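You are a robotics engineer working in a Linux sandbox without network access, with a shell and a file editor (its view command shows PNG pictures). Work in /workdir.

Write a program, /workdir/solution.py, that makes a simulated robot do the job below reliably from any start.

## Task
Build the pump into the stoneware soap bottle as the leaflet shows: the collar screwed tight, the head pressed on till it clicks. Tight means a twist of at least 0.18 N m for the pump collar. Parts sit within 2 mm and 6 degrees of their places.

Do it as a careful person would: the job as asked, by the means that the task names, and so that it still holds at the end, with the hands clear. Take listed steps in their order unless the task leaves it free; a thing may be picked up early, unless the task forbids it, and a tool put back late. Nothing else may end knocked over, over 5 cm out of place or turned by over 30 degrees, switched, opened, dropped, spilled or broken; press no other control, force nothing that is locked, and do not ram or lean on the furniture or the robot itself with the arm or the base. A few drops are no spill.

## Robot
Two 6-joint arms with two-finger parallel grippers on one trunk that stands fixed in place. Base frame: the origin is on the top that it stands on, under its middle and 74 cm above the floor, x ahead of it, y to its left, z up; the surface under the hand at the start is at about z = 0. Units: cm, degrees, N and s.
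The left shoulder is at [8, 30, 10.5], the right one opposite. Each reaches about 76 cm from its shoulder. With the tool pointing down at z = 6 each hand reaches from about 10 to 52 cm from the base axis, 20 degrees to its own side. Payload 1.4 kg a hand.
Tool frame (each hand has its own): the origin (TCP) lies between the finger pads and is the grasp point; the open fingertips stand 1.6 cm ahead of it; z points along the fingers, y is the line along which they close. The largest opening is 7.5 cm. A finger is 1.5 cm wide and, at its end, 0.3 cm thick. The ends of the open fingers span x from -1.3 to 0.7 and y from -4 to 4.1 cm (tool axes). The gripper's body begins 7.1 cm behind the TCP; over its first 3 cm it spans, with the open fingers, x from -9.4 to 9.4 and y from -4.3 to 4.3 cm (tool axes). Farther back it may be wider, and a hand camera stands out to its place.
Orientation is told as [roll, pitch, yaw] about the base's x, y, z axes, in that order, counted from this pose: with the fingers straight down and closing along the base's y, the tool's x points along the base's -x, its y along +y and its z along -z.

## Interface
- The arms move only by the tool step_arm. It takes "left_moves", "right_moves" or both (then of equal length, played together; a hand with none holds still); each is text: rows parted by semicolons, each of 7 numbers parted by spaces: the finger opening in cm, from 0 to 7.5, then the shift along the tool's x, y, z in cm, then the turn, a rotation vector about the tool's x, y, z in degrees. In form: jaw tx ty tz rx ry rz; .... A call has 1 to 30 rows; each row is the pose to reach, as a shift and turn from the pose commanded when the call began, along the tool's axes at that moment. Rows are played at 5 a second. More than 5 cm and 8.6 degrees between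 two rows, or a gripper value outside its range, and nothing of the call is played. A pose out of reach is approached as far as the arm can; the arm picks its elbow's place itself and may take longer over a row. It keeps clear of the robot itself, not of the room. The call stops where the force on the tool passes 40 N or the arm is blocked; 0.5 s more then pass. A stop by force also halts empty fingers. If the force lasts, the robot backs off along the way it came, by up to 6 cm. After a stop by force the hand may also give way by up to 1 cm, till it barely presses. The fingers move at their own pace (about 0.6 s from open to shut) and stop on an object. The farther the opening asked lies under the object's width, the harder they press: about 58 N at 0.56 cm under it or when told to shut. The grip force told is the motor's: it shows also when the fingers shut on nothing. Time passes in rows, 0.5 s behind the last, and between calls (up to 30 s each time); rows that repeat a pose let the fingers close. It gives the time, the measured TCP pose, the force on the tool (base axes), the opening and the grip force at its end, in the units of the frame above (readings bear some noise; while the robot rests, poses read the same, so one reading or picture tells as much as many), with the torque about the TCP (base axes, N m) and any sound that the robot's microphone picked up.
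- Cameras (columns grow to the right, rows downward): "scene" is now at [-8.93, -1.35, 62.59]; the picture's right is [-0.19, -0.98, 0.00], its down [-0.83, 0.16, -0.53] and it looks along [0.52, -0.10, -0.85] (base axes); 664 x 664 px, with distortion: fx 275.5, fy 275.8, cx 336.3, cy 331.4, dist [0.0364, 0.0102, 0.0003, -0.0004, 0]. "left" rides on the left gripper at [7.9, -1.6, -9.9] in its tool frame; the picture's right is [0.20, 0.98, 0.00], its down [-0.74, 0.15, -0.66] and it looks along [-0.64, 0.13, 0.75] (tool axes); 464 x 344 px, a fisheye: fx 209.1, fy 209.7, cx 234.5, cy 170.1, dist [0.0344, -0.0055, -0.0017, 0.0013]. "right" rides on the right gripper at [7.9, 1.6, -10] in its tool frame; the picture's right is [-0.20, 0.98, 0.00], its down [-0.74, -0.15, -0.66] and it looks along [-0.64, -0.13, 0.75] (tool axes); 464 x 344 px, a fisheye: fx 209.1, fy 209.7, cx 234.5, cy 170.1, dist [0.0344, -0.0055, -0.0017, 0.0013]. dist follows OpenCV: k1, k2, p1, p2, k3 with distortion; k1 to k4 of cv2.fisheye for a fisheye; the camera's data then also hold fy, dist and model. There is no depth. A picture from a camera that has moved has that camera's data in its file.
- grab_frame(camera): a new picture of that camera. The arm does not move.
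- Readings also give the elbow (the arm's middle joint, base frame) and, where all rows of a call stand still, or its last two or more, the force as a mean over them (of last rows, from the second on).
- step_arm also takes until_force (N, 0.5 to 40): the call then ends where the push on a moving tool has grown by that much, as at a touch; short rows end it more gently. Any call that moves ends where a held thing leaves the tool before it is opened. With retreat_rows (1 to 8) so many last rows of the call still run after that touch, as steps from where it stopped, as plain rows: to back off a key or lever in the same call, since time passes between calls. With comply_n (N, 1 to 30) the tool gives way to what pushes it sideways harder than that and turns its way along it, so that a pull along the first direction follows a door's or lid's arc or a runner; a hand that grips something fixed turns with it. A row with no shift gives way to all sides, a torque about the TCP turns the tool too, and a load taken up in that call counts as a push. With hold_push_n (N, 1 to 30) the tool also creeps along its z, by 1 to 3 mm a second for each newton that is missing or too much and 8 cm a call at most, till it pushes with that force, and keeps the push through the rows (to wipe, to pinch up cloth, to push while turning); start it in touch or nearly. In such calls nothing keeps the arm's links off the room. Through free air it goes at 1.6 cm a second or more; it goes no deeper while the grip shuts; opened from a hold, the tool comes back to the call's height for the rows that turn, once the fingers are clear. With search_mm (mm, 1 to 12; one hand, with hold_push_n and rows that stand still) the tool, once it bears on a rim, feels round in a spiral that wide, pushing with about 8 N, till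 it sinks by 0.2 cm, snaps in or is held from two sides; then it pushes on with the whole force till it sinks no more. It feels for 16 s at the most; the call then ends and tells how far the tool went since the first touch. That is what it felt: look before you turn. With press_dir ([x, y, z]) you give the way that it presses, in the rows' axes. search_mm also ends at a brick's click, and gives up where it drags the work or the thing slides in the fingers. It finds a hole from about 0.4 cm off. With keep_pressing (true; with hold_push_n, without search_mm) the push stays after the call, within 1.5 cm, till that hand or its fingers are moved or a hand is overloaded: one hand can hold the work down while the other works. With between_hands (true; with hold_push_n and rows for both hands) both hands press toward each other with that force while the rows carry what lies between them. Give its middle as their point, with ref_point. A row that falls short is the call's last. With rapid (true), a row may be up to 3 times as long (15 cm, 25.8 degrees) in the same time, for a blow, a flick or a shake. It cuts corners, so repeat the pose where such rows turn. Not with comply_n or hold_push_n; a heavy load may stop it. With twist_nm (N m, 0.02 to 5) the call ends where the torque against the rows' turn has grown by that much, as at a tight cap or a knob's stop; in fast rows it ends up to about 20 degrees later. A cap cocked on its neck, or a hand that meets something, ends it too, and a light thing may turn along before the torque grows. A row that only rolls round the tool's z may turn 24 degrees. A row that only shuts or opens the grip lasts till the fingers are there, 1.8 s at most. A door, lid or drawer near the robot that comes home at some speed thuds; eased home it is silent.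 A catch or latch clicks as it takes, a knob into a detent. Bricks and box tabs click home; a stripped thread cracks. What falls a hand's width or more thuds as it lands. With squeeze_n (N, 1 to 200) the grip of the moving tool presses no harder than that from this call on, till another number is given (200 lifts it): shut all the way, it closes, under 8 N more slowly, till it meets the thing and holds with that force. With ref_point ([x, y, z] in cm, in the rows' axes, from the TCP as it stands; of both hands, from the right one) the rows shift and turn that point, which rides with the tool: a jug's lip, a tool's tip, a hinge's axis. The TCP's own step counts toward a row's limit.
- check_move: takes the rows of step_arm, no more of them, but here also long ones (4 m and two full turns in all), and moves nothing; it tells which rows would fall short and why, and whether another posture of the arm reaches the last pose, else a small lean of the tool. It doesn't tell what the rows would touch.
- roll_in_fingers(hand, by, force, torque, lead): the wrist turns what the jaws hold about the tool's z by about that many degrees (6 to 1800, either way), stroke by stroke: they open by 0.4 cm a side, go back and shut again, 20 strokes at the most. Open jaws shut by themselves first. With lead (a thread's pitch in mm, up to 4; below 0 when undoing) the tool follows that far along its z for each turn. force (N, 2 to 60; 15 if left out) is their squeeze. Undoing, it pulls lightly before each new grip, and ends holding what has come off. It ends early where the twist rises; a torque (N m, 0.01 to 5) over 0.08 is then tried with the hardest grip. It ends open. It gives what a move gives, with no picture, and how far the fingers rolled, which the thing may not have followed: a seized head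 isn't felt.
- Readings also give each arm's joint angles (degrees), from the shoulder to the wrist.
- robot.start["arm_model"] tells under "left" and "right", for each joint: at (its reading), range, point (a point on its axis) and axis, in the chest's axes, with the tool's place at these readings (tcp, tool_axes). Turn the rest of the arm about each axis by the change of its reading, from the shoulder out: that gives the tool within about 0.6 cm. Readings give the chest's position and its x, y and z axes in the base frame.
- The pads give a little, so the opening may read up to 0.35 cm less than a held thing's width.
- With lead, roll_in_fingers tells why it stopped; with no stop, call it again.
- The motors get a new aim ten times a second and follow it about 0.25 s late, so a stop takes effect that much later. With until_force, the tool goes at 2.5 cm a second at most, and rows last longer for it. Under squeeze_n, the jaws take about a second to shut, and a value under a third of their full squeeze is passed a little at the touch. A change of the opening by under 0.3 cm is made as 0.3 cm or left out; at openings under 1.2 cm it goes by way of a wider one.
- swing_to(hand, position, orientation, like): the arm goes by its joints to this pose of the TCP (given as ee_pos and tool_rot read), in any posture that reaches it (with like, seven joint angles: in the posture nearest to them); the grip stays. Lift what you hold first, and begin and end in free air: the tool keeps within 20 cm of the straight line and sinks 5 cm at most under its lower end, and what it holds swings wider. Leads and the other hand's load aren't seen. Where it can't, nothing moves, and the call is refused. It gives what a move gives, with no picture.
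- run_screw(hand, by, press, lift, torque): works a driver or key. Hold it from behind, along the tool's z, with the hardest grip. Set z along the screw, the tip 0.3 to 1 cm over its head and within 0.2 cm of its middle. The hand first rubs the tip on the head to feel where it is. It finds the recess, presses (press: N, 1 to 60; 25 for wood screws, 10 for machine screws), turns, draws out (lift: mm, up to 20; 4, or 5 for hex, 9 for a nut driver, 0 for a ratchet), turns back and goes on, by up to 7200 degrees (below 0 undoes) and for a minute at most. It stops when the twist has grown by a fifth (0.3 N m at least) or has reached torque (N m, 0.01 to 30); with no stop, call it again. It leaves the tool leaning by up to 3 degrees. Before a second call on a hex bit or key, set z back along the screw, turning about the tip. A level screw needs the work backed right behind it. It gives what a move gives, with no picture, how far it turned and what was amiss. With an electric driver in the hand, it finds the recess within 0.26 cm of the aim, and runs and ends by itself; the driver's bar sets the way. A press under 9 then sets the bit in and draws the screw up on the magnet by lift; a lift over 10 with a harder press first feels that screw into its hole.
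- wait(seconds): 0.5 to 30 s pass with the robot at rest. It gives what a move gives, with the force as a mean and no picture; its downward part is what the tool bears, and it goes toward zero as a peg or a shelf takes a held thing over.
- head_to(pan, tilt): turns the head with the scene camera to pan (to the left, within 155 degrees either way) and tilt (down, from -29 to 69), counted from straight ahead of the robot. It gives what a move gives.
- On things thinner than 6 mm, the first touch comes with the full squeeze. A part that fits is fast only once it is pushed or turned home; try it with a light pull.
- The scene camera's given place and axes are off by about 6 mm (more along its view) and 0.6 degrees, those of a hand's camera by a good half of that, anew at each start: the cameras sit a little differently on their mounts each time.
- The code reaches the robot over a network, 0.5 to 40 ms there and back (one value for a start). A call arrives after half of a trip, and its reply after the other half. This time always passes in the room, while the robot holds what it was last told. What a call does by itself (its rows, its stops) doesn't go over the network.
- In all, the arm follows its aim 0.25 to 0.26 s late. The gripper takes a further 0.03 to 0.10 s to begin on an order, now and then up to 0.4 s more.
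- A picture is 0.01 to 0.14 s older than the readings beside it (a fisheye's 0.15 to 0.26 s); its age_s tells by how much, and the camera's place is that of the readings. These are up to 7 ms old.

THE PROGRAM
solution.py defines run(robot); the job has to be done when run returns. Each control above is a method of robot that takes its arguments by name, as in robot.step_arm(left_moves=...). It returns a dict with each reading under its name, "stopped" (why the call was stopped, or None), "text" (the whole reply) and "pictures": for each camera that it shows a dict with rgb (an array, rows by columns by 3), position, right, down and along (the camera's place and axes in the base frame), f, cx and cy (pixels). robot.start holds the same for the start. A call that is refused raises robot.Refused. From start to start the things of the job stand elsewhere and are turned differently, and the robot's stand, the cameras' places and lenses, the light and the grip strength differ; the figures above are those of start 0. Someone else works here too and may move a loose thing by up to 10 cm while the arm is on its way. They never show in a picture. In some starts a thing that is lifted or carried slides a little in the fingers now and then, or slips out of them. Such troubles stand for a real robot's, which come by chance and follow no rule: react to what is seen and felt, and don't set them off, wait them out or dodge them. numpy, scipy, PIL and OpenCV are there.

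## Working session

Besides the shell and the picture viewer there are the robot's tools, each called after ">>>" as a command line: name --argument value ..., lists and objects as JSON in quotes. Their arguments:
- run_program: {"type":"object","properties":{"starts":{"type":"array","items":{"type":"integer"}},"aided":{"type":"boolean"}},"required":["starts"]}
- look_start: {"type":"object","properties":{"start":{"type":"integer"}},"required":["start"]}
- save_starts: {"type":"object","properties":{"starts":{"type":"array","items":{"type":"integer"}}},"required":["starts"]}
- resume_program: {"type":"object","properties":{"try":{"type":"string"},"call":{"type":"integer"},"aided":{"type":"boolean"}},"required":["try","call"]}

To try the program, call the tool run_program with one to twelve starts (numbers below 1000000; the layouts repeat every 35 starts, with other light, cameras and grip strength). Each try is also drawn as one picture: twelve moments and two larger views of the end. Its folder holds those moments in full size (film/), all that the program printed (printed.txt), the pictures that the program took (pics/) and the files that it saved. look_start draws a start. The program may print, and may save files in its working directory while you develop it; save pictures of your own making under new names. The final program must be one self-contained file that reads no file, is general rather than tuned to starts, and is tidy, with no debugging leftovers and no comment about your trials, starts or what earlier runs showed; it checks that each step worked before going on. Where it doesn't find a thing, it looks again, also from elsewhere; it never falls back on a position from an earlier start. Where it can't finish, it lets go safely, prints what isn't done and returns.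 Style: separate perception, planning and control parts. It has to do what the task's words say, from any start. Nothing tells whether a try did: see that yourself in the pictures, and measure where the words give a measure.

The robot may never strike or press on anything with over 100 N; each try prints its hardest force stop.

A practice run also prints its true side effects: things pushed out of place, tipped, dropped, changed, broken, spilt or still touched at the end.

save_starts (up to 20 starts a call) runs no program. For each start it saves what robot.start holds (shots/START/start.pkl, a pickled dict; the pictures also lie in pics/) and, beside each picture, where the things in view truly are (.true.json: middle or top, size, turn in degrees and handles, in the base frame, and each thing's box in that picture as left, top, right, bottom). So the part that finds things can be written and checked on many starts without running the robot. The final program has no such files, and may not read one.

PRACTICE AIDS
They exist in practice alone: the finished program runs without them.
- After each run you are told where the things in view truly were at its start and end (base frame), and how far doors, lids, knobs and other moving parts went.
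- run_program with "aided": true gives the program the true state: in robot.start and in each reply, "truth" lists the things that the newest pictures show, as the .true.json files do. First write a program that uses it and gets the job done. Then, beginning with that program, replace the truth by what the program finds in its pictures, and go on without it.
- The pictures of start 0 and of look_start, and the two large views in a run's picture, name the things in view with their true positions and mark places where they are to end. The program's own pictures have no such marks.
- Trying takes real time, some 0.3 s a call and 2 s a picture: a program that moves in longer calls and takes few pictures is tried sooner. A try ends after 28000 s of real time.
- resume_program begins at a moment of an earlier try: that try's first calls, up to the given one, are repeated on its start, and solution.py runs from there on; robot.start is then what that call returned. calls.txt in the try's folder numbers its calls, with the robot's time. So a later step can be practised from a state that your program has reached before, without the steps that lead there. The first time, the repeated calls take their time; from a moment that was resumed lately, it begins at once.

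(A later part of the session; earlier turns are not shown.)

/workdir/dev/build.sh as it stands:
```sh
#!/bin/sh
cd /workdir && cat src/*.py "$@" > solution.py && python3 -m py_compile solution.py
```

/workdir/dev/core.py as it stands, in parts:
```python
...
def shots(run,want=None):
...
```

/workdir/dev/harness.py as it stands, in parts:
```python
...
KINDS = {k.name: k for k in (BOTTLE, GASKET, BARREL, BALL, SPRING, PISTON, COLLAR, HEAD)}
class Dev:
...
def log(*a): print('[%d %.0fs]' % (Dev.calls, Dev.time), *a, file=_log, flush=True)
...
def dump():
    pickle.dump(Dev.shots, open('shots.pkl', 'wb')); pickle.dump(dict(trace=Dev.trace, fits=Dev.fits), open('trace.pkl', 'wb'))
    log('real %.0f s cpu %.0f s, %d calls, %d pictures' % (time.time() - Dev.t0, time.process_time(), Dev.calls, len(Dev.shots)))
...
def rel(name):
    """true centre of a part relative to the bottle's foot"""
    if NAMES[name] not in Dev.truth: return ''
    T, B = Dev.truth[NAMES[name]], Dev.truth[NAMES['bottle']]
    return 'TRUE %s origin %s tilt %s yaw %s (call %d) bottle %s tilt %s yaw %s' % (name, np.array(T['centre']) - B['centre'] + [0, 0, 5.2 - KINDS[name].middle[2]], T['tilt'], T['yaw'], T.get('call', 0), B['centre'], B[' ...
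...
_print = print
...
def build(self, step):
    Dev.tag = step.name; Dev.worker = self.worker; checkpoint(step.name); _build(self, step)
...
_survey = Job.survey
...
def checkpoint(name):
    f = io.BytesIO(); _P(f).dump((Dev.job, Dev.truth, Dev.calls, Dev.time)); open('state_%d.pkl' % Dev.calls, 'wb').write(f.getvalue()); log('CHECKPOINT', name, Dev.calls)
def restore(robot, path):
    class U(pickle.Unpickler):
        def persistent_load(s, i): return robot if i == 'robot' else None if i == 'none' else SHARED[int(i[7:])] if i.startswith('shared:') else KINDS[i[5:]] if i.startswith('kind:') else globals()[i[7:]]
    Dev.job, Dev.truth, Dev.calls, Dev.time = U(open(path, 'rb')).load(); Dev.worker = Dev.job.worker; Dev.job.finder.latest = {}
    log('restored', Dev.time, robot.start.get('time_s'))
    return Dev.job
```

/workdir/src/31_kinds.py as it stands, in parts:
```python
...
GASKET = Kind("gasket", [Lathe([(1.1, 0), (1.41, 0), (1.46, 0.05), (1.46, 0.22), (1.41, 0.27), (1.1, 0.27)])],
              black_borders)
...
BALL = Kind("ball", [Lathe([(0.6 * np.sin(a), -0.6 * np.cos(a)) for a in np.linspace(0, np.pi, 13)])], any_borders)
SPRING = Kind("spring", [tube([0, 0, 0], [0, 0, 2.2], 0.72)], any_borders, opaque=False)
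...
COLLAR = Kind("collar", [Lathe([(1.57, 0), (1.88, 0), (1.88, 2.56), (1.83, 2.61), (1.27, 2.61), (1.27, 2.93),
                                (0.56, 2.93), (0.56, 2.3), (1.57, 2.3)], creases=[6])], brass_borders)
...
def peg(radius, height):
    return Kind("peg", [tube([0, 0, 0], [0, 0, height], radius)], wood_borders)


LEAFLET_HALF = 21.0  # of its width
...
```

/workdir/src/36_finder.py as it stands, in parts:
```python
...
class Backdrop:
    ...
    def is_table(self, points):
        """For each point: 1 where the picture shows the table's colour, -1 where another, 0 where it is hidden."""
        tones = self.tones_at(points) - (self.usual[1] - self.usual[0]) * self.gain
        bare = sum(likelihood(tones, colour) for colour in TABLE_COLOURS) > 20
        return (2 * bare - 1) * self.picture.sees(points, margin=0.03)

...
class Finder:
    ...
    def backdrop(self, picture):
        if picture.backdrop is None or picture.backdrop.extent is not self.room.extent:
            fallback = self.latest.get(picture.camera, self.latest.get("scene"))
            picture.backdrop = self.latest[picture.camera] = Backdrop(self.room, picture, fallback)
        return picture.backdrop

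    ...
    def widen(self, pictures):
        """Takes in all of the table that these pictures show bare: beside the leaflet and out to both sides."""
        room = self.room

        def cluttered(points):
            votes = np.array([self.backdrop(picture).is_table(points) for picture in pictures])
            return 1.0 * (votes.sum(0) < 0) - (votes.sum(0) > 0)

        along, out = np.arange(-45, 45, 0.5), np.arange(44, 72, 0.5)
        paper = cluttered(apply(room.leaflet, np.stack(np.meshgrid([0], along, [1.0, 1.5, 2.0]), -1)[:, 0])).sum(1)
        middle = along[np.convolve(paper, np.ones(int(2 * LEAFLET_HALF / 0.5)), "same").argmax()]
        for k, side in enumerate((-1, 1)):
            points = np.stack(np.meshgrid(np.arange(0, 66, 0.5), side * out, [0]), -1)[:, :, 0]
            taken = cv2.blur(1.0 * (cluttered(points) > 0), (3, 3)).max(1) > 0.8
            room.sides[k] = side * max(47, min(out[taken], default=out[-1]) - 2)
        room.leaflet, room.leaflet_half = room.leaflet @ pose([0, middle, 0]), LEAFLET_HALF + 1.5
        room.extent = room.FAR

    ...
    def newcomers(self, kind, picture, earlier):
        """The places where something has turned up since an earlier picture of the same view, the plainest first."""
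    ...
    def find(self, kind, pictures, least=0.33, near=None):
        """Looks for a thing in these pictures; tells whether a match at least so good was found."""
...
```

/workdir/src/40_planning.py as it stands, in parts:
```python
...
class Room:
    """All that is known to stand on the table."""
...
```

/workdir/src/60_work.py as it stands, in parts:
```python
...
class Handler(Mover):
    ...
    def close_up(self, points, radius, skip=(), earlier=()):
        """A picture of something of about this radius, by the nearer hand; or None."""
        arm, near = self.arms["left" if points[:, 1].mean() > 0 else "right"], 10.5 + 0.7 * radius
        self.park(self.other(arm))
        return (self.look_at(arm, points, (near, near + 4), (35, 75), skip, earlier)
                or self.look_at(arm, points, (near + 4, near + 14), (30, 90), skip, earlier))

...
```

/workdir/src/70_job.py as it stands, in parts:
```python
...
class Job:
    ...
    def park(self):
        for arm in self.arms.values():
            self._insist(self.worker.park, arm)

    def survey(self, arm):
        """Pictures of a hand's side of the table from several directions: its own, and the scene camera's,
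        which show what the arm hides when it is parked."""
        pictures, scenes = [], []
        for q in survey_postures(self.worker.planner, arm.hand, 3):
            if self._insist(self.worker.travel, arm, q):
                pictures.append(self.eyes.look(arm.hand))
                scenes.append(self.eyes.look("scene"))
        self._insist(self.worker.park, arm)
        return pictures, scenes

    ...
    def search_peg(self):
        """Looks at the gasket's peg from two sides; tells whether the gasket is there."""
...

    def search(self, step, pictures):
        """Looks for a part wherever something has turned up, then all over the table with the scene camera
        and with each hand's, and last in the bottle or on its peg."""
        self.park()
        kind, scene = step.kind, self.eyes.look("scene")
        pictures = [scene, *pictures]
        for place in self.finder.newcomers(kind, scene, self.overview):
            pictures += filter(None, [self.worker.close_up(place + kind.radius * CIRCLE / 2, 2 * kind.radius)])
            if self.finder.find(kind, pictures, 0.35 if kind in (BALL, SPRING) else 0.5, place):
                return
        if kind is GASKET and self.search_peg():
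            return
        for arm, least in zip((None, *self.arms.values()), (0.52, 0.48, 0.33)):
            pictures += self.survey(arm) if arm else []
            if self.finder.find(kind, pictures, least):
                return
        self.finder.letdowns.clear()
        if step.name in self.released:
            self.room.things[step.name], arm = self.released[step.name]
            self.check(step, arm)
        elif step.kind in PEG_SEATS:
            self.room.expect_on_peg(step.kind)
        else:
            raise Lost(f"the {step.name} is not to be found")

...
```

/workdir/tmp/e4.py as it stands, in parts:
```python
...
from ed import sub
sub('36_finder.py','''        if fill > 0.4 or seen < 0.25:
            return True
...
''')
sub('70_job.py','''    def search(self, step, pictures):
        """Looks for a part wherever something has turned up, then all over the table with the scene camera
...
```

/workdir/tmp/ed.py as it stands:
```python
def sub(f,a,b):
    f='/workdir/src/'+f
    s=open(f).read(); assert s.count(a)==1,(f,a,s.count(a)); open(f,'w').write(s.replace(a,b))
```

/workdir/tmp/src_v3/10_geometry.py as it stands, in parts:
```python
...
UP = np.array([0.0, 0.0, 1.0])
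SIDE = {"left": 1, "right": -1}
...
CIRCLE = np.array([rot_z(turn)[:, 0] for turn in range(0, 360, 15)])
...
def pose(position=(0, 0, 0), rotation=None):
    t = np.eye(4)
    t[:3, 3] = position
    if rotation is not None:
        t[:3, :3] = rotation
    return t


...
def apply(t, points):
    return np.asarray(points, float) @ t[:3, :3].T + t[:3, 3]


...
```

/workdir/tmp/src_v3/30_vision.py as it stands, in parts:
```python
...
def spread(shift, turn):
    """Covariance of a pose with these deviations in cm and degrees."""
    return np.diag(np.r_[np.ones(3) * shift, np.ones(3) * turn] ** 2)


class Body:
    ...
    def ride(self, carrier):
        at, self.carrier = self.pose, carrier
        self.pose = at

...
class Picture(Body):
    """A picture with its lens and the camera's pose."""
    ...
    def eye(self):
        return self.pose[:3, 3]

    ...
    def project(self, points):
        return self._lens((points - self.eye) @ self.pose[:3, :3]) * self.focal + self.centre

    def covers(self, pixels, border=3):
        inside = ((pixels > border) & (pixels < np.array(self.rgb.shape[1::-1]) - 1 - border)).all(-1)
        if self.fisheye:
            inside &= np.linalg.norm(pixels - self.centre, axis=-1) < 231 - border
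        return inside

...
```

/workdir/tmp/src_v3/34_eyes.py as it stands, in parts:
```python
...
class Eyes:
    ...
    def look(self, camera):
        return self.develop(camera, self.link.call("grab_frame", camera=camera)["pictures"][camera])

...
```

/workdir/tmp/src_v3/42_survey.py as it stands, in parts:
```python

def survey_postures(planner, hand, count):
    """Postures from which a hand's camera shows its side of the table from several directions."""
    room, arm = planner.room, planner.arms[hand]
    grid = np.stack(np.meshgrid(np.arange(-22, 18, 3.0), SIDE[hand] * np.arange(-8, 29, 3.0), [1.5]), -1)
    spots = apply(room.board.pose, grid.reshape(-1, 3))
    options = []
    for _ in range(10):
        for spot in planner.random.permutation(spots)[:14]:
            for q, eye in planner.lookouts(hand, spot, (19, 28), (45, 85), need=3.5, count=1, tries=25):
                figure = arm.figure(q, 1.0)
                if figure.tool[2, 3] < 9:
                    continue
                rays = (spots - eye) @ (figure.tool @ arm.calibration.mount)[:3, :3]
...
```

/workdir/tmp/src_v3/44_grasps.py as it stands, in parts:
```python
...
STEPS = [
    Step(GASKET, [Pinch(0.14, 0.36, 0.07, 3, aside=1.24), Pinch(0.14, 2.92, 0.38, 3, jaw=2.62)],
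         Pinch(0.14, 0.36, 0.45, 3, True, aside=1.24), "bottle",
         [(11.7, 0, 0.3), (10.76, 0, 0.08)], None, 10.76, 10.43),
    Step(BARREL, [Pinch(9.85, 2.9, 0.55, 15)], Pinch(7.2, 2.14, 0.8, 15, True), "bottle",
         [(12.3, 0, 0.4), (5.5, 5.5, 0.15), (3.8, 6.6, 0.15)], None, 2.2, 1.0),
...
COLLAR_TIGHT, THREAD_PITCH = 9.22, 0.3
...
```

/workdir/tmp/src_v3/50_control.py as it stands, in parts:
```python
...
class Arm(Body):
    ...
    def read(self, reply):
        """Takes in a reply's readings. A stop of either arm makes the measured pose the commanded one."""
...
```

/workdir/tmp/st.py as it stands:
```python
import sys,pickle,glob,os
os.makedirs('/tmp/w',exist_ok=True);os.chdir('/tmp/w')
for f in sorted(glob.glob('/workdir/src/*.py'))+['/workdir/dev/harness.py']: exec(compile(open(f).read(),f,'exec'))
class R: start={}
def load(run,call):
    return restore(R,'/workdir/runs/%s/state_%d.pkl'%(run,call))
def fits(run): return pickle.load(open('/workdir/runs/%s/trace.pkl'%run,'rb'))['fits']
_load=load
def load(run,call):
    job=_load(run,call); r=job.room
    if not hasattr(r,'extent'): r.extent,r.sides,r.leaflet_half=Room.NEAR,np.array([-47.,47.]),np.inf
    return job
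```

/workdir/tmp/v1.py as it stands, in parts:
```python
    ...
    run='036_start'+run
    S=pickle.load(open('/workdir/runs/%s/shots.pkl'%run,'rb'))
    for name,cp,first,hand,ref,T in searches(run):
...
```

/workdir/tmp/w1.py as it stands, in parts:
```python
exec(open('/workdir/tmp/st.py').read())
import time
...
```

View /workdir/tmp/v.png

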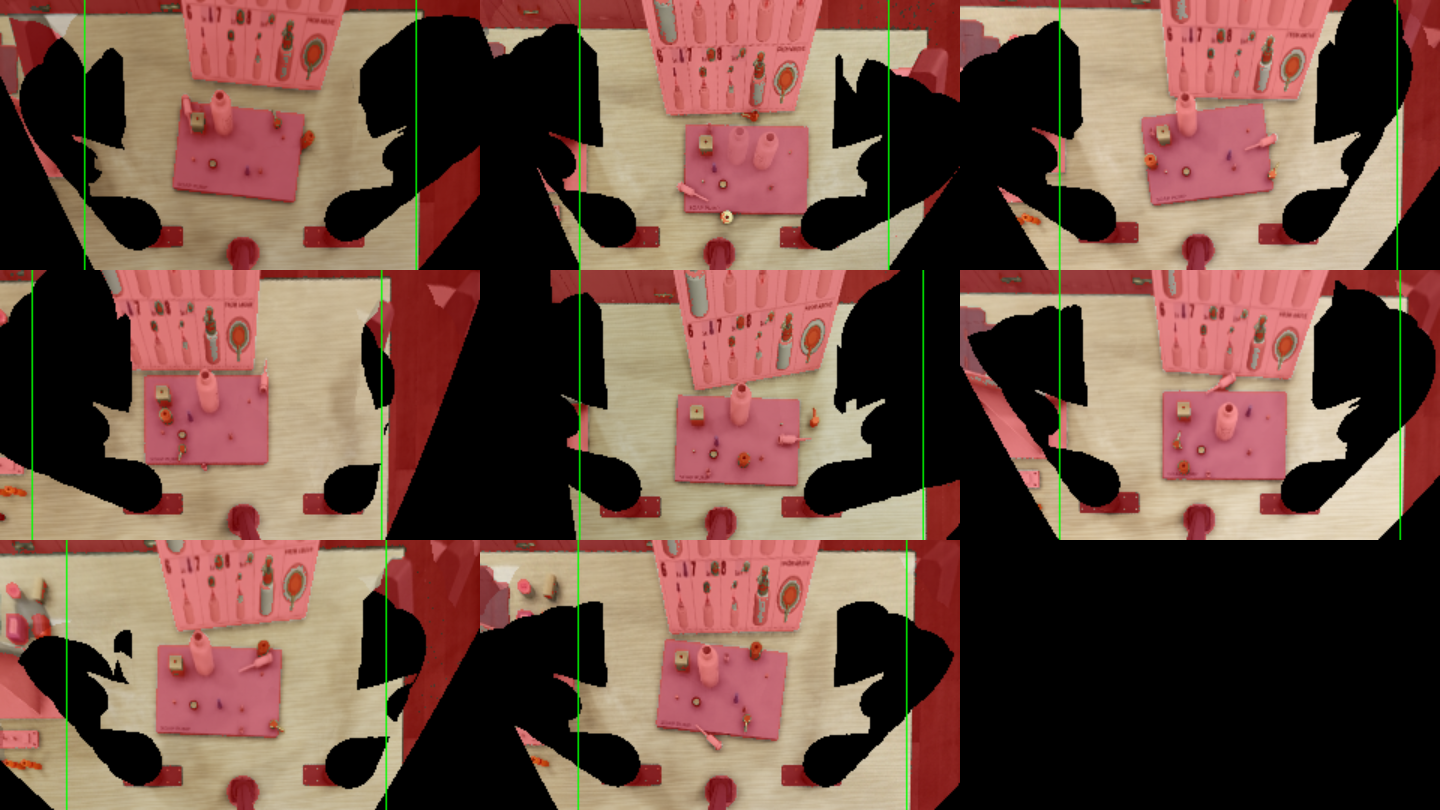

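```bash
cd /workdir && cp tmp/src_v3/70_job.py src/70_job.py && python3 - <<'EOF'
import sys; sys.path.insert(0,'tmp')
from ed import sub
sub('70_job.py','''    def survey(self, arm):
        """Pictures of a hand's side of the table from several directions."""
        pictures = [self.eyes.look(arm.hand) for q in survey_postures(self.worker.planner, arm.hand, 3)
''','''    def survey(self, arm, strip=INNER_STRIP):
        """Pictures of a strip on a hand's side of the table from several directions."""
        pictures = [self.eyes.look(arm.hand) for q in survey_postures(self.worker.planner, arm.hand, strip, 3)
''')
sub('70_job.py','''    def search(self, step, pictures):
        """Looks for a part wherever something has turned up, then all over the table with the scene camera
        and with each hand's, and last in the bottle or on its peg."""
        self.park()
        kind, scene = step.kind, self.eyes.look("scene")
        pictures = [scene, *pictures]
        for place in self.finder.newcomers(kind, scene, self.overview):
            pictures += filter(None, [self.worker.close_up(place + kind.radius * CIRCLE / 2, 2 * kind.radius)])
            if self.finder.find(kind, pictures, 0.35 if kind in (BALL, SPRING) else 0.5, place):
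                return
        if kind is GASKET and self.search_peg():
            return
        for arm, least in zip((None, *self.arms.values()), (0.52, 0.48, 0.33)):
            pictures += self.survey(arm) if arm else []
            if self.finder.find(kind, pictures, least):
                return
        self.finder.letdowns.clear()
''','''    def search_newcomers(self, kind, scene, pictures):
        """Looks closely wherever the scene picture shows something new, and adds those pictures to the others.
        Tells whether the part was found."""
        for place in self.finder.newcomers(kind, scene, self.overview):
            pictures += filter(None, [self.worker.close_up(place + kind.radius * CIRCLE / 2, 2 * kind.radius)])
            if self.finder.find(kind, pictures, 0.35 if kind in (BALL, SPRING) else 0.5, place):
                return True
        return False

    def search_outskirts(self, kind, scene, pictures):
        """Looks for a part that has rolled far, under the parked arms or past the leaflet; tells whether it has."""
        outer = [picture for arm in self.arms.values() for picture in self.survey(arm, OUTER_STRIP)]
        self.finder.widen([scene, *outer])
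        return self.finder.find(kind, pictures + outer, 0.42) or self.search_newcomers(kind, scene, pictures + outer)

    def search(self, step, pictures):
        """Looks for a part wherever something has turned up, then round the board with the scene camera
        and with each hand's, then further out, and last in the bottle or on its peg."""
        self.park()
        kind, scene = step.kind, self.eyes.look("scene")
        pictures = [scene, *pictures]
        if self.search_newcomers(kind, scene, pictures) or kind is GASKET and self.search_peg():
            return
        for arm, least in zip((None, *self.arms.values()), (0.52, 0.48, 0.33)):
            pictures += self.survey(arm) if arm else []
            if self.finder.find(kind, pictures, least):
                return
        if self.search_outskirts(kind, scene, pictures):
            return
        self.finder.letdowns.clear()
''')
sub('42_survey.py','''def survey_postures(planner, hand, count):
    """Postures from which a hand's camera shows its side of the table from several directions."""
    room, arm = planner.room, planner.arms[hand]
    grid = np.stack(np.meshgrid(np.arange(-22, 18, 3.0), SIDE[hand] * np.arange(-8, 29, 3.0), [1.5]), -1)
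''','''INNER_STRIP, OUTER_STRIP = ((-22, 18), (-8, 29)), ((-18, 38), (27, 58))  # along the board's depth, and outwards


def survey_postures(planner, hand, strip, count):
    """Postures from which a hand's camera shows a strip on its side of the table from several directions."""
    room, arm = planner.room, planner.arms[hand]
    grid = np.stack(np.meshgrid(np.arange(*strip[0], 3.0), SIDE[hand] * np.arange(*strip[1], 3.0), [1.5]), -1)
''')
sub('36_finder.py','''        """Takes in all of the table that these pictures show bare: beside the leaflet and out to both sides."""
        room = self.room

        def cluttered(points):
            votes = np.array([self.backdrop(picture).is_table(points) for picture in pictures])
            return 1.0 * (votes.sum(0) < 0) - (votes.sum(0) > 0)

        along, out = np.arange(-45, 45, 0.5), np.arange(44, 72, 0.5)
        paper = cluttered(apply(room.leaflet, np.stack(np.meshgrid([0], along, [1.0, 1.5, 2.0]), -1)[:, 0])).sum(1)
        middle = along[np.convolve(paper, np.ones(int(2 * LEAFLET_HALF / 0.5)), "same").argmax()]
        for k, side in enumerate((-1, 1)):
            points = np.stack(np.meshgrid(np.arange(0, 66, 0.5), side * out, [0]), -1)[:, :, 0]
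            taken = cv2.blur(1.0 * (cluttered(points) > 0), (3, 3)).max(1) > 0.8
            room.sides[k] = side * max(47, min(out[taken], default=out[-1]) - 2)
''','''        """Takes in all of the table that these pictures show bare: beside the leaflet and out to both sides.
        The first picture is the scene camera's."""
        room, along, out = self.room, np.arange(-45, 45, 0.5), np.arange(42, 72, 0.5)
        foot = apply(room.leaflet, np.stack(np.meshgrid([0], along, [1.0, 1.5, 2.0]), -1)[:, 0])
        paper = -self.backdrop(pictures[0]).is_table(foot).sum(1)
        middle = along[np.convolve(paper, np.ones(int(2 * LEAFLET_HALF / 0.5)), "same").argmax()]
        for k, side in enumerate((-1, 1)):
            points = np.stack(np.meshgrid(np.arange(12, 60, 0.5), side * out, [0]), -1)[:, :, 0]
            bare = sum(self.backdrop(picture).is_table(points) for picture in pictures) > 0
            free = np.convolve(bare.mean(1) > 0.6, np.ones(7), "same") > 0  # a lost part is only a short break
            room.sides[k] = side * max(47, min(out[~free], default=out[-1]) - 3)
''')
sub('../dev/harness.py','''def survey(self, arm):
    tag, Dev.tag = Dev.tag, 'survey'; r = _survey(self, arm); Dev.tag = tag; return r''','''def survey(self, arm, *a):
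    tag, Dev.tag = Dev.tag, 'survey'; r = _survey(self, arm, *a); Dev.tag = tag; return r''')
EOF
cat > tmp/p3.py <<'EOF'

def run(robot):
    try:
        job = restore(robot, [f for f in __import__('glob').glob('/workdir/runs/063_*/state_*.pkl') if np.allclose(pickle_time(robot, f), robot.start['time_s'], atol=0.06)][0])
        job.overview = job.overviews[0]
        job.scene_ = job.eyes.look('scene')
        job.outer_ = [picture for arm in job.arms.values() for picture in job.survey(arm, OUTER_STRIP)]
        job.overviews = None; checkpoint('outer')
    except Exception:
        _print(traceback.format_exc()[-700:])
def pickle_time(robot, f):
    restore(robot, f); return Dev.time
EOF
sh dev/build.sh dev/harness.py tmp/p3.py; ls runs/063_*/state*
```

```text
runs/063_start3010/state_43.pkl
runs/063_start3013/state_45.pkl
runs/063_start3016/state_43.pkl
runs/063_start3017/state_44.pkl
runs/063_start3019/state_44.pkl
runs/063_start3022/state_43.pkl
runs/063_start3024/state_45.pkl
runs/063_start3027/state_44.pkl
```

```bash
cd /workdir && cat > tmp/p3.py <<'EOF'

def run(robot):
    try:
        state, name = ('063_start3024/state_45', 'head') if robot.start['time_s'] > 1000 else ('063_start3027/state_44', 'piston')
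        job = restore(robot, '/workdir/runs/%s.pkl' % state); room = job.room
        room.extent, room.sides, room.leaflet_half = Room.NEAR, np.array([-47., 47.]), np.inf
        job.overview = job.overviews[0]
        for arm in job.arms.values():
            arm.command = None; arm.read(robot.start); arm.jaw = min(arm.gap, 7.5)
        for t in robot.start.get('truth', []): Dev.truth[t['name']] = dict(t, call=0)
        for step in STEPS:
            if step.name == name: break
            part = room.things[step.name]; part.ride(room.things['bottle'])
            part.home = part.seat = pose(UP * (COLLAR_TIGHT if step.kind is COLLAR else step.seat)); part.play = spread([0.05, 0.05, 0.04], [0.3, 0.3, 0])
            room.built.append(step.name); job.to_do.remove(step.name)
        del room.things[name]
        Job.ATTEMPTS = 3
        job.build(step)
    except Exception:
        log(traceback.format_exc()); _print(traceback.format_exc()[-700:])
    finally:
        log('sides', room.sides, room.leaflet_half)
        for n in KINDS: log('END', rel(n))
        dump()
EOF
sh dev/build.sh dev/harness.py tmp/p3.py
```

```text
(no output)
```

>>> resume_program --try "062_start3027" --call 329 --aided true

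```text
start 3027: the program ran to its end; ended at 825 s after 153 calls; force stops 0; side effects: none; picture: runs/064_start3027/film.png
truly, at the start (base frame, cm): stoneware bottle middle [36.9, 3.8, 6.4], turned 9.0 degrees; neck gasket middle [28.9, 8.0, 2.3], turned -96.0 degrees; pump barrel middle [18.2, 4.3, 1.5], turned 138.0 degrees; pump spring middle [42.6, -1.5, 2.3], turned -124.0 degrees; pump piston middle [29.6, -4.8, 3.0], turned 25.0 degrees; pump collar middle [44.5, -10.8, 2.7], turned -150.0 degrees; pump head middle [21.7, -8.0, 2.3], turned -97.0 degrees; blue work board middle [33.5, 0.0, 2.4], turned -96.0 degrees; salts carton middle [54.5, 55.5, 1.0], turned -175.0 degrees; soap pump leaflet middle [62.3, -3.8, 13.3], turned -89.0 degrees; lavender soap middle [54.0, 63.5, 1.1], turned 175.0 degrees; nail brush middle [66.0, 55.5, 1.1], turned 170.0 degrees; gift box leaflet middle [35.1, 70.0, 13.3], turned 90.0 degrees; upper deck middle [18.5, 65.0, 1.0], turned -90.0 degrees; boat funnel middle [9.5, 58.5, 2.2], turned -90.0 degrees; balm tin middle [65.5, 63.5, 1.0], turned 90.0 degrees
truly, at the end (base frame, cm): stoneware bottle middle [37.0, 3.9, 6.4], turned 10.0 degrees; neck gasket middle [36.9, 3.8, 11.8], turned -43.0 degrees; pump barrel middle [36.9, 3.8, 7.6], turned 159.0 degrees; pump piston middle [57.6, 18.4, 0.7], turned 117.0 degrees; pump collar middle [44.5, -10.8, 2.7], turned -150.0 degrees; pump head middle [21.7, -8.0, 2.3], turned -97.0 degrees; nail brush middle [66.0, 55.5, 1.1], turned 170.0 degrees; balm tin middle [65.5, 63.5, 1.0], turned 90.0 degrees; salts carton middle [54.5, 55.5, 1.0], turned -175.0 degrees; lavender soap middle [54.0, 63.5, 1.1], turned 175.0 degrees; blue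 work board middle [33.5, 0.0, 2.4], turned -96.0 degrees; teal gift box inner wall middle [61.0, 72.9, 0.2], turned to -0.0 degrees (shut 90.0, open 0.0); teal gift box right front ear middle [71.7, 78.6, 0.2], turned to -0.0 degrees (shut 90.0, open 0.0); teal gift box wall top middle [61.0, 75.7, 0.2], turned to -0.0 degrees (shut 90.0, open 0.0); soap pump leaflet middle [62.3, -3.8, 13.3], turned -89.0 degrees; teal gift box front wall middle [61.0, 78.6, 0.2], turned to -0.0 degrees (shut 90.0, open 0.0)
truly, parts that move: teal gift box inner wall turns from 90 (shut) to 0 (open) degrees: -0 at the start, -0 to -0 on the way, -0 at the end; teal gift box wall top turns from 90 (shut) to 0 (open) degrees: -0 at the start, -0 to -0 on the way, -0 at the end; teal gift box front wall turns from 90 (shut) to 0 (open) degrees: -0 at the start, -0 to -0 on the way, -0 at the end; teal gift box right front ear turns from 90 (shut) to 0 (open) degrees: -0 at the start, -0 to -0 on the way, -0 at the end
no hand can get at the piston
the piston has slipped out of the fingers
no hand can get at the piston
Traceback (most recent call last):
  File "solution.py", line 3494, in run
    job.build(step)
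    ~~~~~~~~~^^^^^^
  File "solution.py", line 3428, in build
    Dev.tag = step.name; Dev.worker = self.worker; checkpoint(step.name); _build(self, step)
                                                                          ~~~~~~^^^^^^^^^^^^
  File "solution.py", line 3312, in build
    raise Trouble(f"the {step.name} could not be fitted")
<run_path>.Trouble: the piston could not be fitted
```

```bash
cd /workdir && cut -c1-170 runs/064_start3027/log.txt | grep -v -E "newcomer|rival" | head -60
```

```text
[44 64s] restored 64.5 533.2
[44 64s] CHECKPOINT piston 44
[49 539s] found piston NONE
[50 539s] found bottle NONE
[52 545s] found piston NONE
[53 545s] found bottle NONE
[55 550s] found piston NONE
[58 555s] found piston NONE
[58 555s] found piston NONE
[71 582s] found piston NONE
[84 605s] found piston NONE
[107 651s] found piston fit 0.42 at [82.82 43.78  0.77] t93 err [15.42 17.02 -0.01] T96
[107 651s] SAYS no hand can get at the piston
[113 668s] found piston fit 0.81 at [65.87 24.78  0.77] t92 err [0.5  0.61 0.  ] T96
[116 671s]   measured #0 pics [41] | piston 0.82/115 t97.0 err [-0.03  0.63 -0.04] T96
[119 675s]   measured #1 pics [41, 43] | piston 0.85/212 t97.8 err [-0.11  0.61  0.03] T96
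[119 675s] WAY piston cost 9.3 left spare lean 127 open 2.29 cpu 29
[124 686s]   measured #2 pics [45] | piston 0.62/77 t97.3 err [-0.14  0.63  0.  ] T96
[124 686s] fill piston 0.9934276 0.8737043
[126 687s]   measured #3 pics [46] | piston 0.42/75 t97.4 err [-0.17  0.68  0.01] T96
[126 687s] fill piston 0.824098 0.9314101
[135 698s] before grip piston pad off [-0.1  -0.06  0.37] gap 2.32 q [ -2.  49. -26.  31.   1. -36.] lag [ 0.11  1.96  0.01 -2.12 -0.09 -1.17]
[136 701s] gripped piston pad off [ 0.44 -0.05  0.26] gap 1.44 q [ -2.  50. -26.  29.   1. -37.] lag [ 0.09  1.49  0.06 -0.68 -0.19 -0.58]
[139 704s]   measured #4 pics [47] | bottle 0.00/0 t0.0 err [-0.46  0.13  0.  ] | barrel 0.00/0 t0.0 err [-0.36  0.23 -0.  ] | piston 0.48/63 t97.4 err [-0.28  0.57  0.19
[139 704s] handover 0.88 [25.32 -1.58 21.9 ]
[141 710s] NOTE step_arm stopped in row 15 (left hand): the held thing left the tool; the commanded pose is now the measured one ['heard: thud, thud', 'stopped in row 15 
[141 710s] SAYS the piston has slipped out of the fingers
[152 727s] found piston NONE
[155 734s] found piston NONE
[161 744s] found piston NONE
[166 754s] found piston NONE
[166 754s] found piston NONE
[167 754s] found bottle fit 0.66 at [84.3  35.95 -0.2 ] t0 err [45.83 32.49 -1.4 ]
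[178 781s] found piston NONE
[191 812s] found piston fit 0.34 at [82.88 37.62  3.59] t168 err [23.38 20.02  1.14] T96
[194 821s]   measured #5 pics [76] | piston 0.00/44 t0.0 err [26.18 18.14  1.09] T96
[197 825s]   measured #6 pics [76, 78] | piston 0.00/92 t180.0 err [30.   19.1   1.09] T96
[197 825s] SAYS no hand can get at the piston
[197 825s] Traceback (most recent call last):
  File "solution.py", line 3494, in run
    job.build(step)
    ~~~~~~~~~^^^^^^
  File "solution.py", line 3428, in build
    Dev.tag = step.name; Dev.worker = self.worker; checkpoint(step.name); _build(self, step)
                                                                          ~~~~~~^^^^^^^^^^^^
  File "solution.py", line 3312, in build
    raise Trouble(f"the {step.name} could not be fitted")
<run_path>.Trouble: the piston could not be fitted

[197 825s] sides [-62.  48.] 22.5
[197 825s] END TRUE bottle origin [0. 0. 0.] tilt 0 yaw 10.0 (call 197) bottle [37.0, 3.9, 6.4] tilt 0 yaw 10.0
[197 825s] END TRUE gasket origin [-0.1  -0.1  10.46] tilt 0 yaw -43.0 (call 197) bottle [37.0, 3.9, 6.4] tilt 0 yaw 10.0
[197 825s] END TRUE barrel origin [-0.1 -0.1  1. ] tilt 0 yaw 159.0 (call 197) bottle [37.0, 3.9, 6.4] tilt 0 yaw 10.0
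[197 825s] END TRUE ball origin [-10.3 -11.3   1.7] tilt 0 yaw -96.0 (call 44) bottle [37.0, 3.9, 6.4] tilt 0 yaw 10.0
[197 825s] END TRUE spring origin [-0.1 -0.1  8.3] tilt 0 yaw 132.0 (call 175) bottle [37.0, 3.9, 6.4] tilt 0 yaw 10.0
[197 825s] END TRUE piston origin [20.6  14.5  -2.29] tilt 96 yaw 117.0 (call 197) bottle [37.0, 3.9, 6.4] tilt 0 yaw 10.0
[197 825s] END TRUE collar origin [  7.5  -14.7    0.04] tilt 0 yaw -150.0 (call 197) bottle [37.0, 3.9, 6.4] tilt 0 yaw 10.0
[197 825s] END TRUE head origin [-15.3 -11.9  -0. ] tilt 0 yaw -97.0 (call 197) bottle [37.0, 3.9, 6.4] tilt 0 yaw 10.0
[197 825s] real 722 s cpu 51 s, 197 calls, 79 pictures
```

```bash
cd /workdir && grep -E "newcomer" runs/064_start3027/log.txt | tail -4 | cut -c1-90; cat > tmp/v6.py <<'EOF'
exec(open('/workdir/tmp/st.py').read())
run=sys.argv[1]; at=np.array(eval(sys.argv[2])); first=int(sys.argv[3]); ims=[]
for i,s in enumerate(pickle.load(open('/workdir/runs/%s/shots.pkl'%run,'rb'))):
    if i<first: continue
    im=cv2.imdecode(s['png'],1); p=Picture(dict(s['data'],rgb=im)); p.pose=s['pose']; u=p.project(at[None])[0]
    if not p.covers(u[None],10)[0] or s['camera']=='scene' and ims: continue
    w=int(np.clip(8*p.focal[0]/np.linalg.norm(at-p.eye),25,110)); im=cv2.copyMakeBorder(im,w,w,w,w,0); u=u.astype(int)
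    im=cv2.resize(im[u[1]:u[1]+2*w,u[0]:u[0]+2*w],(240,240),interpolation=cv2.INTER_CUBIC)
    cv2.putText(im,'%d %s %s'%(i,s['camera'],p.eye.round().astype(int)),(2,12),0,0.42,(0,0,255),1); ims.append(im)
ims=ims[:10]; ims+=[0*ims[0]]*(-len(ims)%5)
cv2.imwrite('/workdir/tmp/v.png',np.vstack([np.hstack(ims[i:i+5]) for i in range(0,len(ims),5)]))
EOF
python3 tmp/v6.py 064_start3027 "[57.8,18.4,0.7]" 50
```

```text
[149 721s] newcomer piston [20.81  4.61  0.4 ] 0.22
[152 727s] newcomer piston [60.47 18.83  0.4 ] 0.21
[155 734s] newcomer piston [ 42.05 -56.57   0.4 ] 0.19
[161 744s] newcomer piston [20.21  1.06  0.4 ] 0.17
```

View /workdir/tmp/v.png

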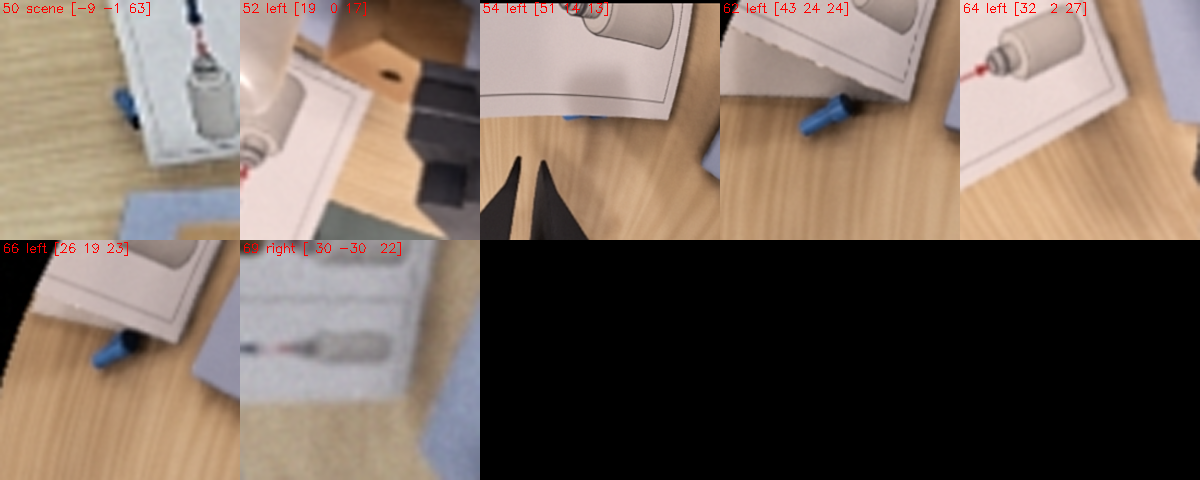

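```bash
cd /workdir && wc -l src/* && cat dev/final.sh && grep -n "class Backdrop" -A70 src/*.py | head -130
```

```text
   187 src/10_geometry.py
   196 src/20_shapes.py
   254 src/30_vision.py
    97 src/31_kinds.py
   107 src/32_calibration.py
   258 src/34_eyes.py
   547 src/36_finder.py
   196 src/40_planning.py
    39 src/42_survey.py
   312 src/44_grasps.py
   289 src/50_control.py
   614 src/60_work.py
   243 src/70_job.py
  3339 total
#!/bin/sh
cd /workdir && cat src/*.py | python3 -c "
import sys,re
s=sys.stdin.read()
s=s.replace('def note(*words):\n    pass\n\n\n','')
s=re.sub(r'(?m)^ *note\(.*\)\n','',s)
assert 'note' not in s
open('solution.py','w').write(s)" && python3 -m py_compile solution.py
src/36_finder.py:119:class Backdrop:
src/36_finder.py-120-    """The bare board and table as one picture shows them, under its uneven light."""
src/36_finder.py-121-
src/36_finder.py-122-    SPACING = 0.8
src/36_finder.py-123-
src/36_finder.py-124-    def __init__(self, room, picture, fallback):
src/36_finder.py-125-        self.room, self.picture, self.extent = room, picture, room.extent
src/36_finder.py-126-        self.points = self.grid(room, self.SPACING, 0)
src/36_finder.py-127-        self.tones = tone(picture.sample(picture.project(self.points)))
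src/36_finder.py-128-        self.usual = [np.median(self.tones[mask], 0) if mask.sum() > 100 or fallback is None else fallback.usual[i]
src/36_finder.py-129-                      for i, mask in enumerate(self._bare())]
src/36_finder.py-130-        gain = np.clip(TABLE_TONE[0] / (self.usual[1] - self.usual[0])[0], 0.7, 1.6)
src/36_finder.py-131-        self.gain, self.lights = np.array([gain, gain, 1]), {}
src/36_finder.py-132-
src/36_finder.py-133-    @staticmethod
src/36_finder.py-134-    def grid(room, spacing, height):
src/36_finder.py-135-        """Points so high over the board and the table round it."""
src/36_finder.py-136-        axes = [np.arange(low, high, spacing) for low, high in room.extent.T]
src/36_finder.py-137-        points = apply(room.board.pose, np.stack(np.meshgrid(*axes, [0], indexing="ij"), -1)[:, :, 0])
src/36_finder.py-138-        points[..., 2] = room.floor(points) + height
src/36_finder.py-139-        return points
src/36_finder.py-140-
src/36_finder.py-141-    def behind(self, points, skip=None):
src/36_finder.py-142-        """What lies behind points in the picture: is it board, is it table, is it known at all, and where."""
src/36_finder.py-143-        room, eye, back = self.room, self.picture.eye, inverse(self.room.board.pose)
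src/36_finder.py-144-        rays = points - eye
src/36_finder.py-145-        hits = [eye + rays * ((z - eye[2]) / np.minimum(rays[:, 2:], -1e-3)) for z in (BOARD_TOP, 0)]
src/36_finder.py-146-        top, foot = ((np.abs(apply(back, hit)[:, :2]) - BOARD_HALF).max(1) for hit in hits)
src/36_finder.py-147-        pixel = np.linalg.norm(rays, axis=1) / self.picture.focal[0]
src/36_finder.py-148-        hit = np.where(top[:, None] < 0, *hits)
src/36_finder.py-149-        known = self.picture.sees(points, margin=0.015) & (room.inside_sides(hit) > -1)
src/36_finder.py-150-        for share in (0, 0.1, 0.2):
src/36_finder.py-151-            known &= room.off_leaflet(hit + share * (eye - hit)) > pixel
src/36_finder.py-152-        known &= (np.hypot(hit[:, 0], hit[:, 1]) > 7.5) & (hit[:, 0] > 0)
src/36_finder.py-153-        known &= (hit[:, 0] > 11) | (np.abs(hit[:, 1]) < 18.5)
src/36_finder.py-154-        for thing in room.obstacles() + self.picture.bottles:
src/36_finder.py-155-            if thing.kind is not skip and not isinstance(thing.carrier, Arm):
src/36_finder.py-156-                known[known] = ~thing.hides(eye, hit[known], 0.1 + np.median(pixel))
src/36_finder.py-157-        return top < -0.3 - pixel, np.minimum(top, foot) > 0.15 + pixel, known, apply(back, hit)[:, :2]
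src/36_finder.py-158-
src/36_finder.py-159-    def _bare(self):
src/36_finder.py-160-        """The cells of the grid that show the board, and those that show the table."""
src/36_finder.py-161-        *surfaces, known, _ = self.behind(self.points.reshape(-1, 3))
src/36_finder.py-162-        known &= np.linalg.norm(self.points - self.picture.eye, axis=-1).ravel() < 2.3 * self.picture.eye[2]
src/36_finder.py-163-        return [(known & surface).reshape(self.points.shape[:2]) for surface in surfaces]
src/36_finder.py-164-
src/36_finder.py-165-    def light(self, places, width):
src/36_finder.py-166-        """How board and table differ from their usual tone within about width of these places."""
src/36_finder.py-167-        if width not in self.lights:
src/36_finder.py-168-            self.lights[width] = [
src/36_finder.py-169-                np.dstack([local_median(self.tones[..., k] - usual[k], mask, width / self.SPACING) for k in range(3)])
src/36_finder.py-170-                if mask.sum() > 100 else 0 * self.tones for mask, usual in zip(self._bare(), self.usual)]
src/36_finder.py-171-        cells = np.clip(np.round((places - self.extent[0]) / self.SPACING).astype(int),
src/36_finder.py-172-                        0, np.array(self.tones.shape[:2]) - 1)
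src/36_finder.py-173-        return [light[cells[:, 0], cells[:, 1]] * self.gain for light in self.lights[width]]
src/36_finder.py-174-
src/36_finder.py-175-    def tones_at(self, points):
src/36_finder.py-176-        return (tone(self.picture.sample(self.picture.project(points))) - self.usual[0]) * self.gain
src/36_finder.py-177-
src/36_finder.py-178-    def is_table(self, points):
src/36_finder.py-179-        """For each point: 1 where the picture shows the table's colour, -1 where another, 0 where it is hidden."""
src/36_finder.py-180-        tones = self.tones_at(points) - (self.usual[1] - self.usual[0]) * self.gain
src/36_finder.py-181-        bare = sum(likelihood(tones, colour) for colour in TABLE_COLOURS) > 20
src/36_finder.py-182-        return (2 * bare - 1) * self.picture.sees(points, margin=0.03)
src/36_finder.py-183-
src/36_finder.py-184-    def evidence(self, points, kind):
src/36_finder.py-185-        """For each point: 1 where the picture has a kind's colour, -1 where it shows bare board or table, else 0."""
src/36_finder.py-186-        tones, table = self.tones_at(points), (self.usual[1] - self.usual[0]) * self.gain
src/36_finder.py-187-        on_board, on_table, known, places = self.behind(points, kind)
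src/36_finder.py-188-        lights = self.light(places, 2 + kind.radius * (0.6 if kind is BOTTLE else 0.25))
src/36_finder.py-189-        bare = sum(there * (likelihood(tones - usual - light, lit) + 0.1 * likelihood(tones - usual, lit)
```

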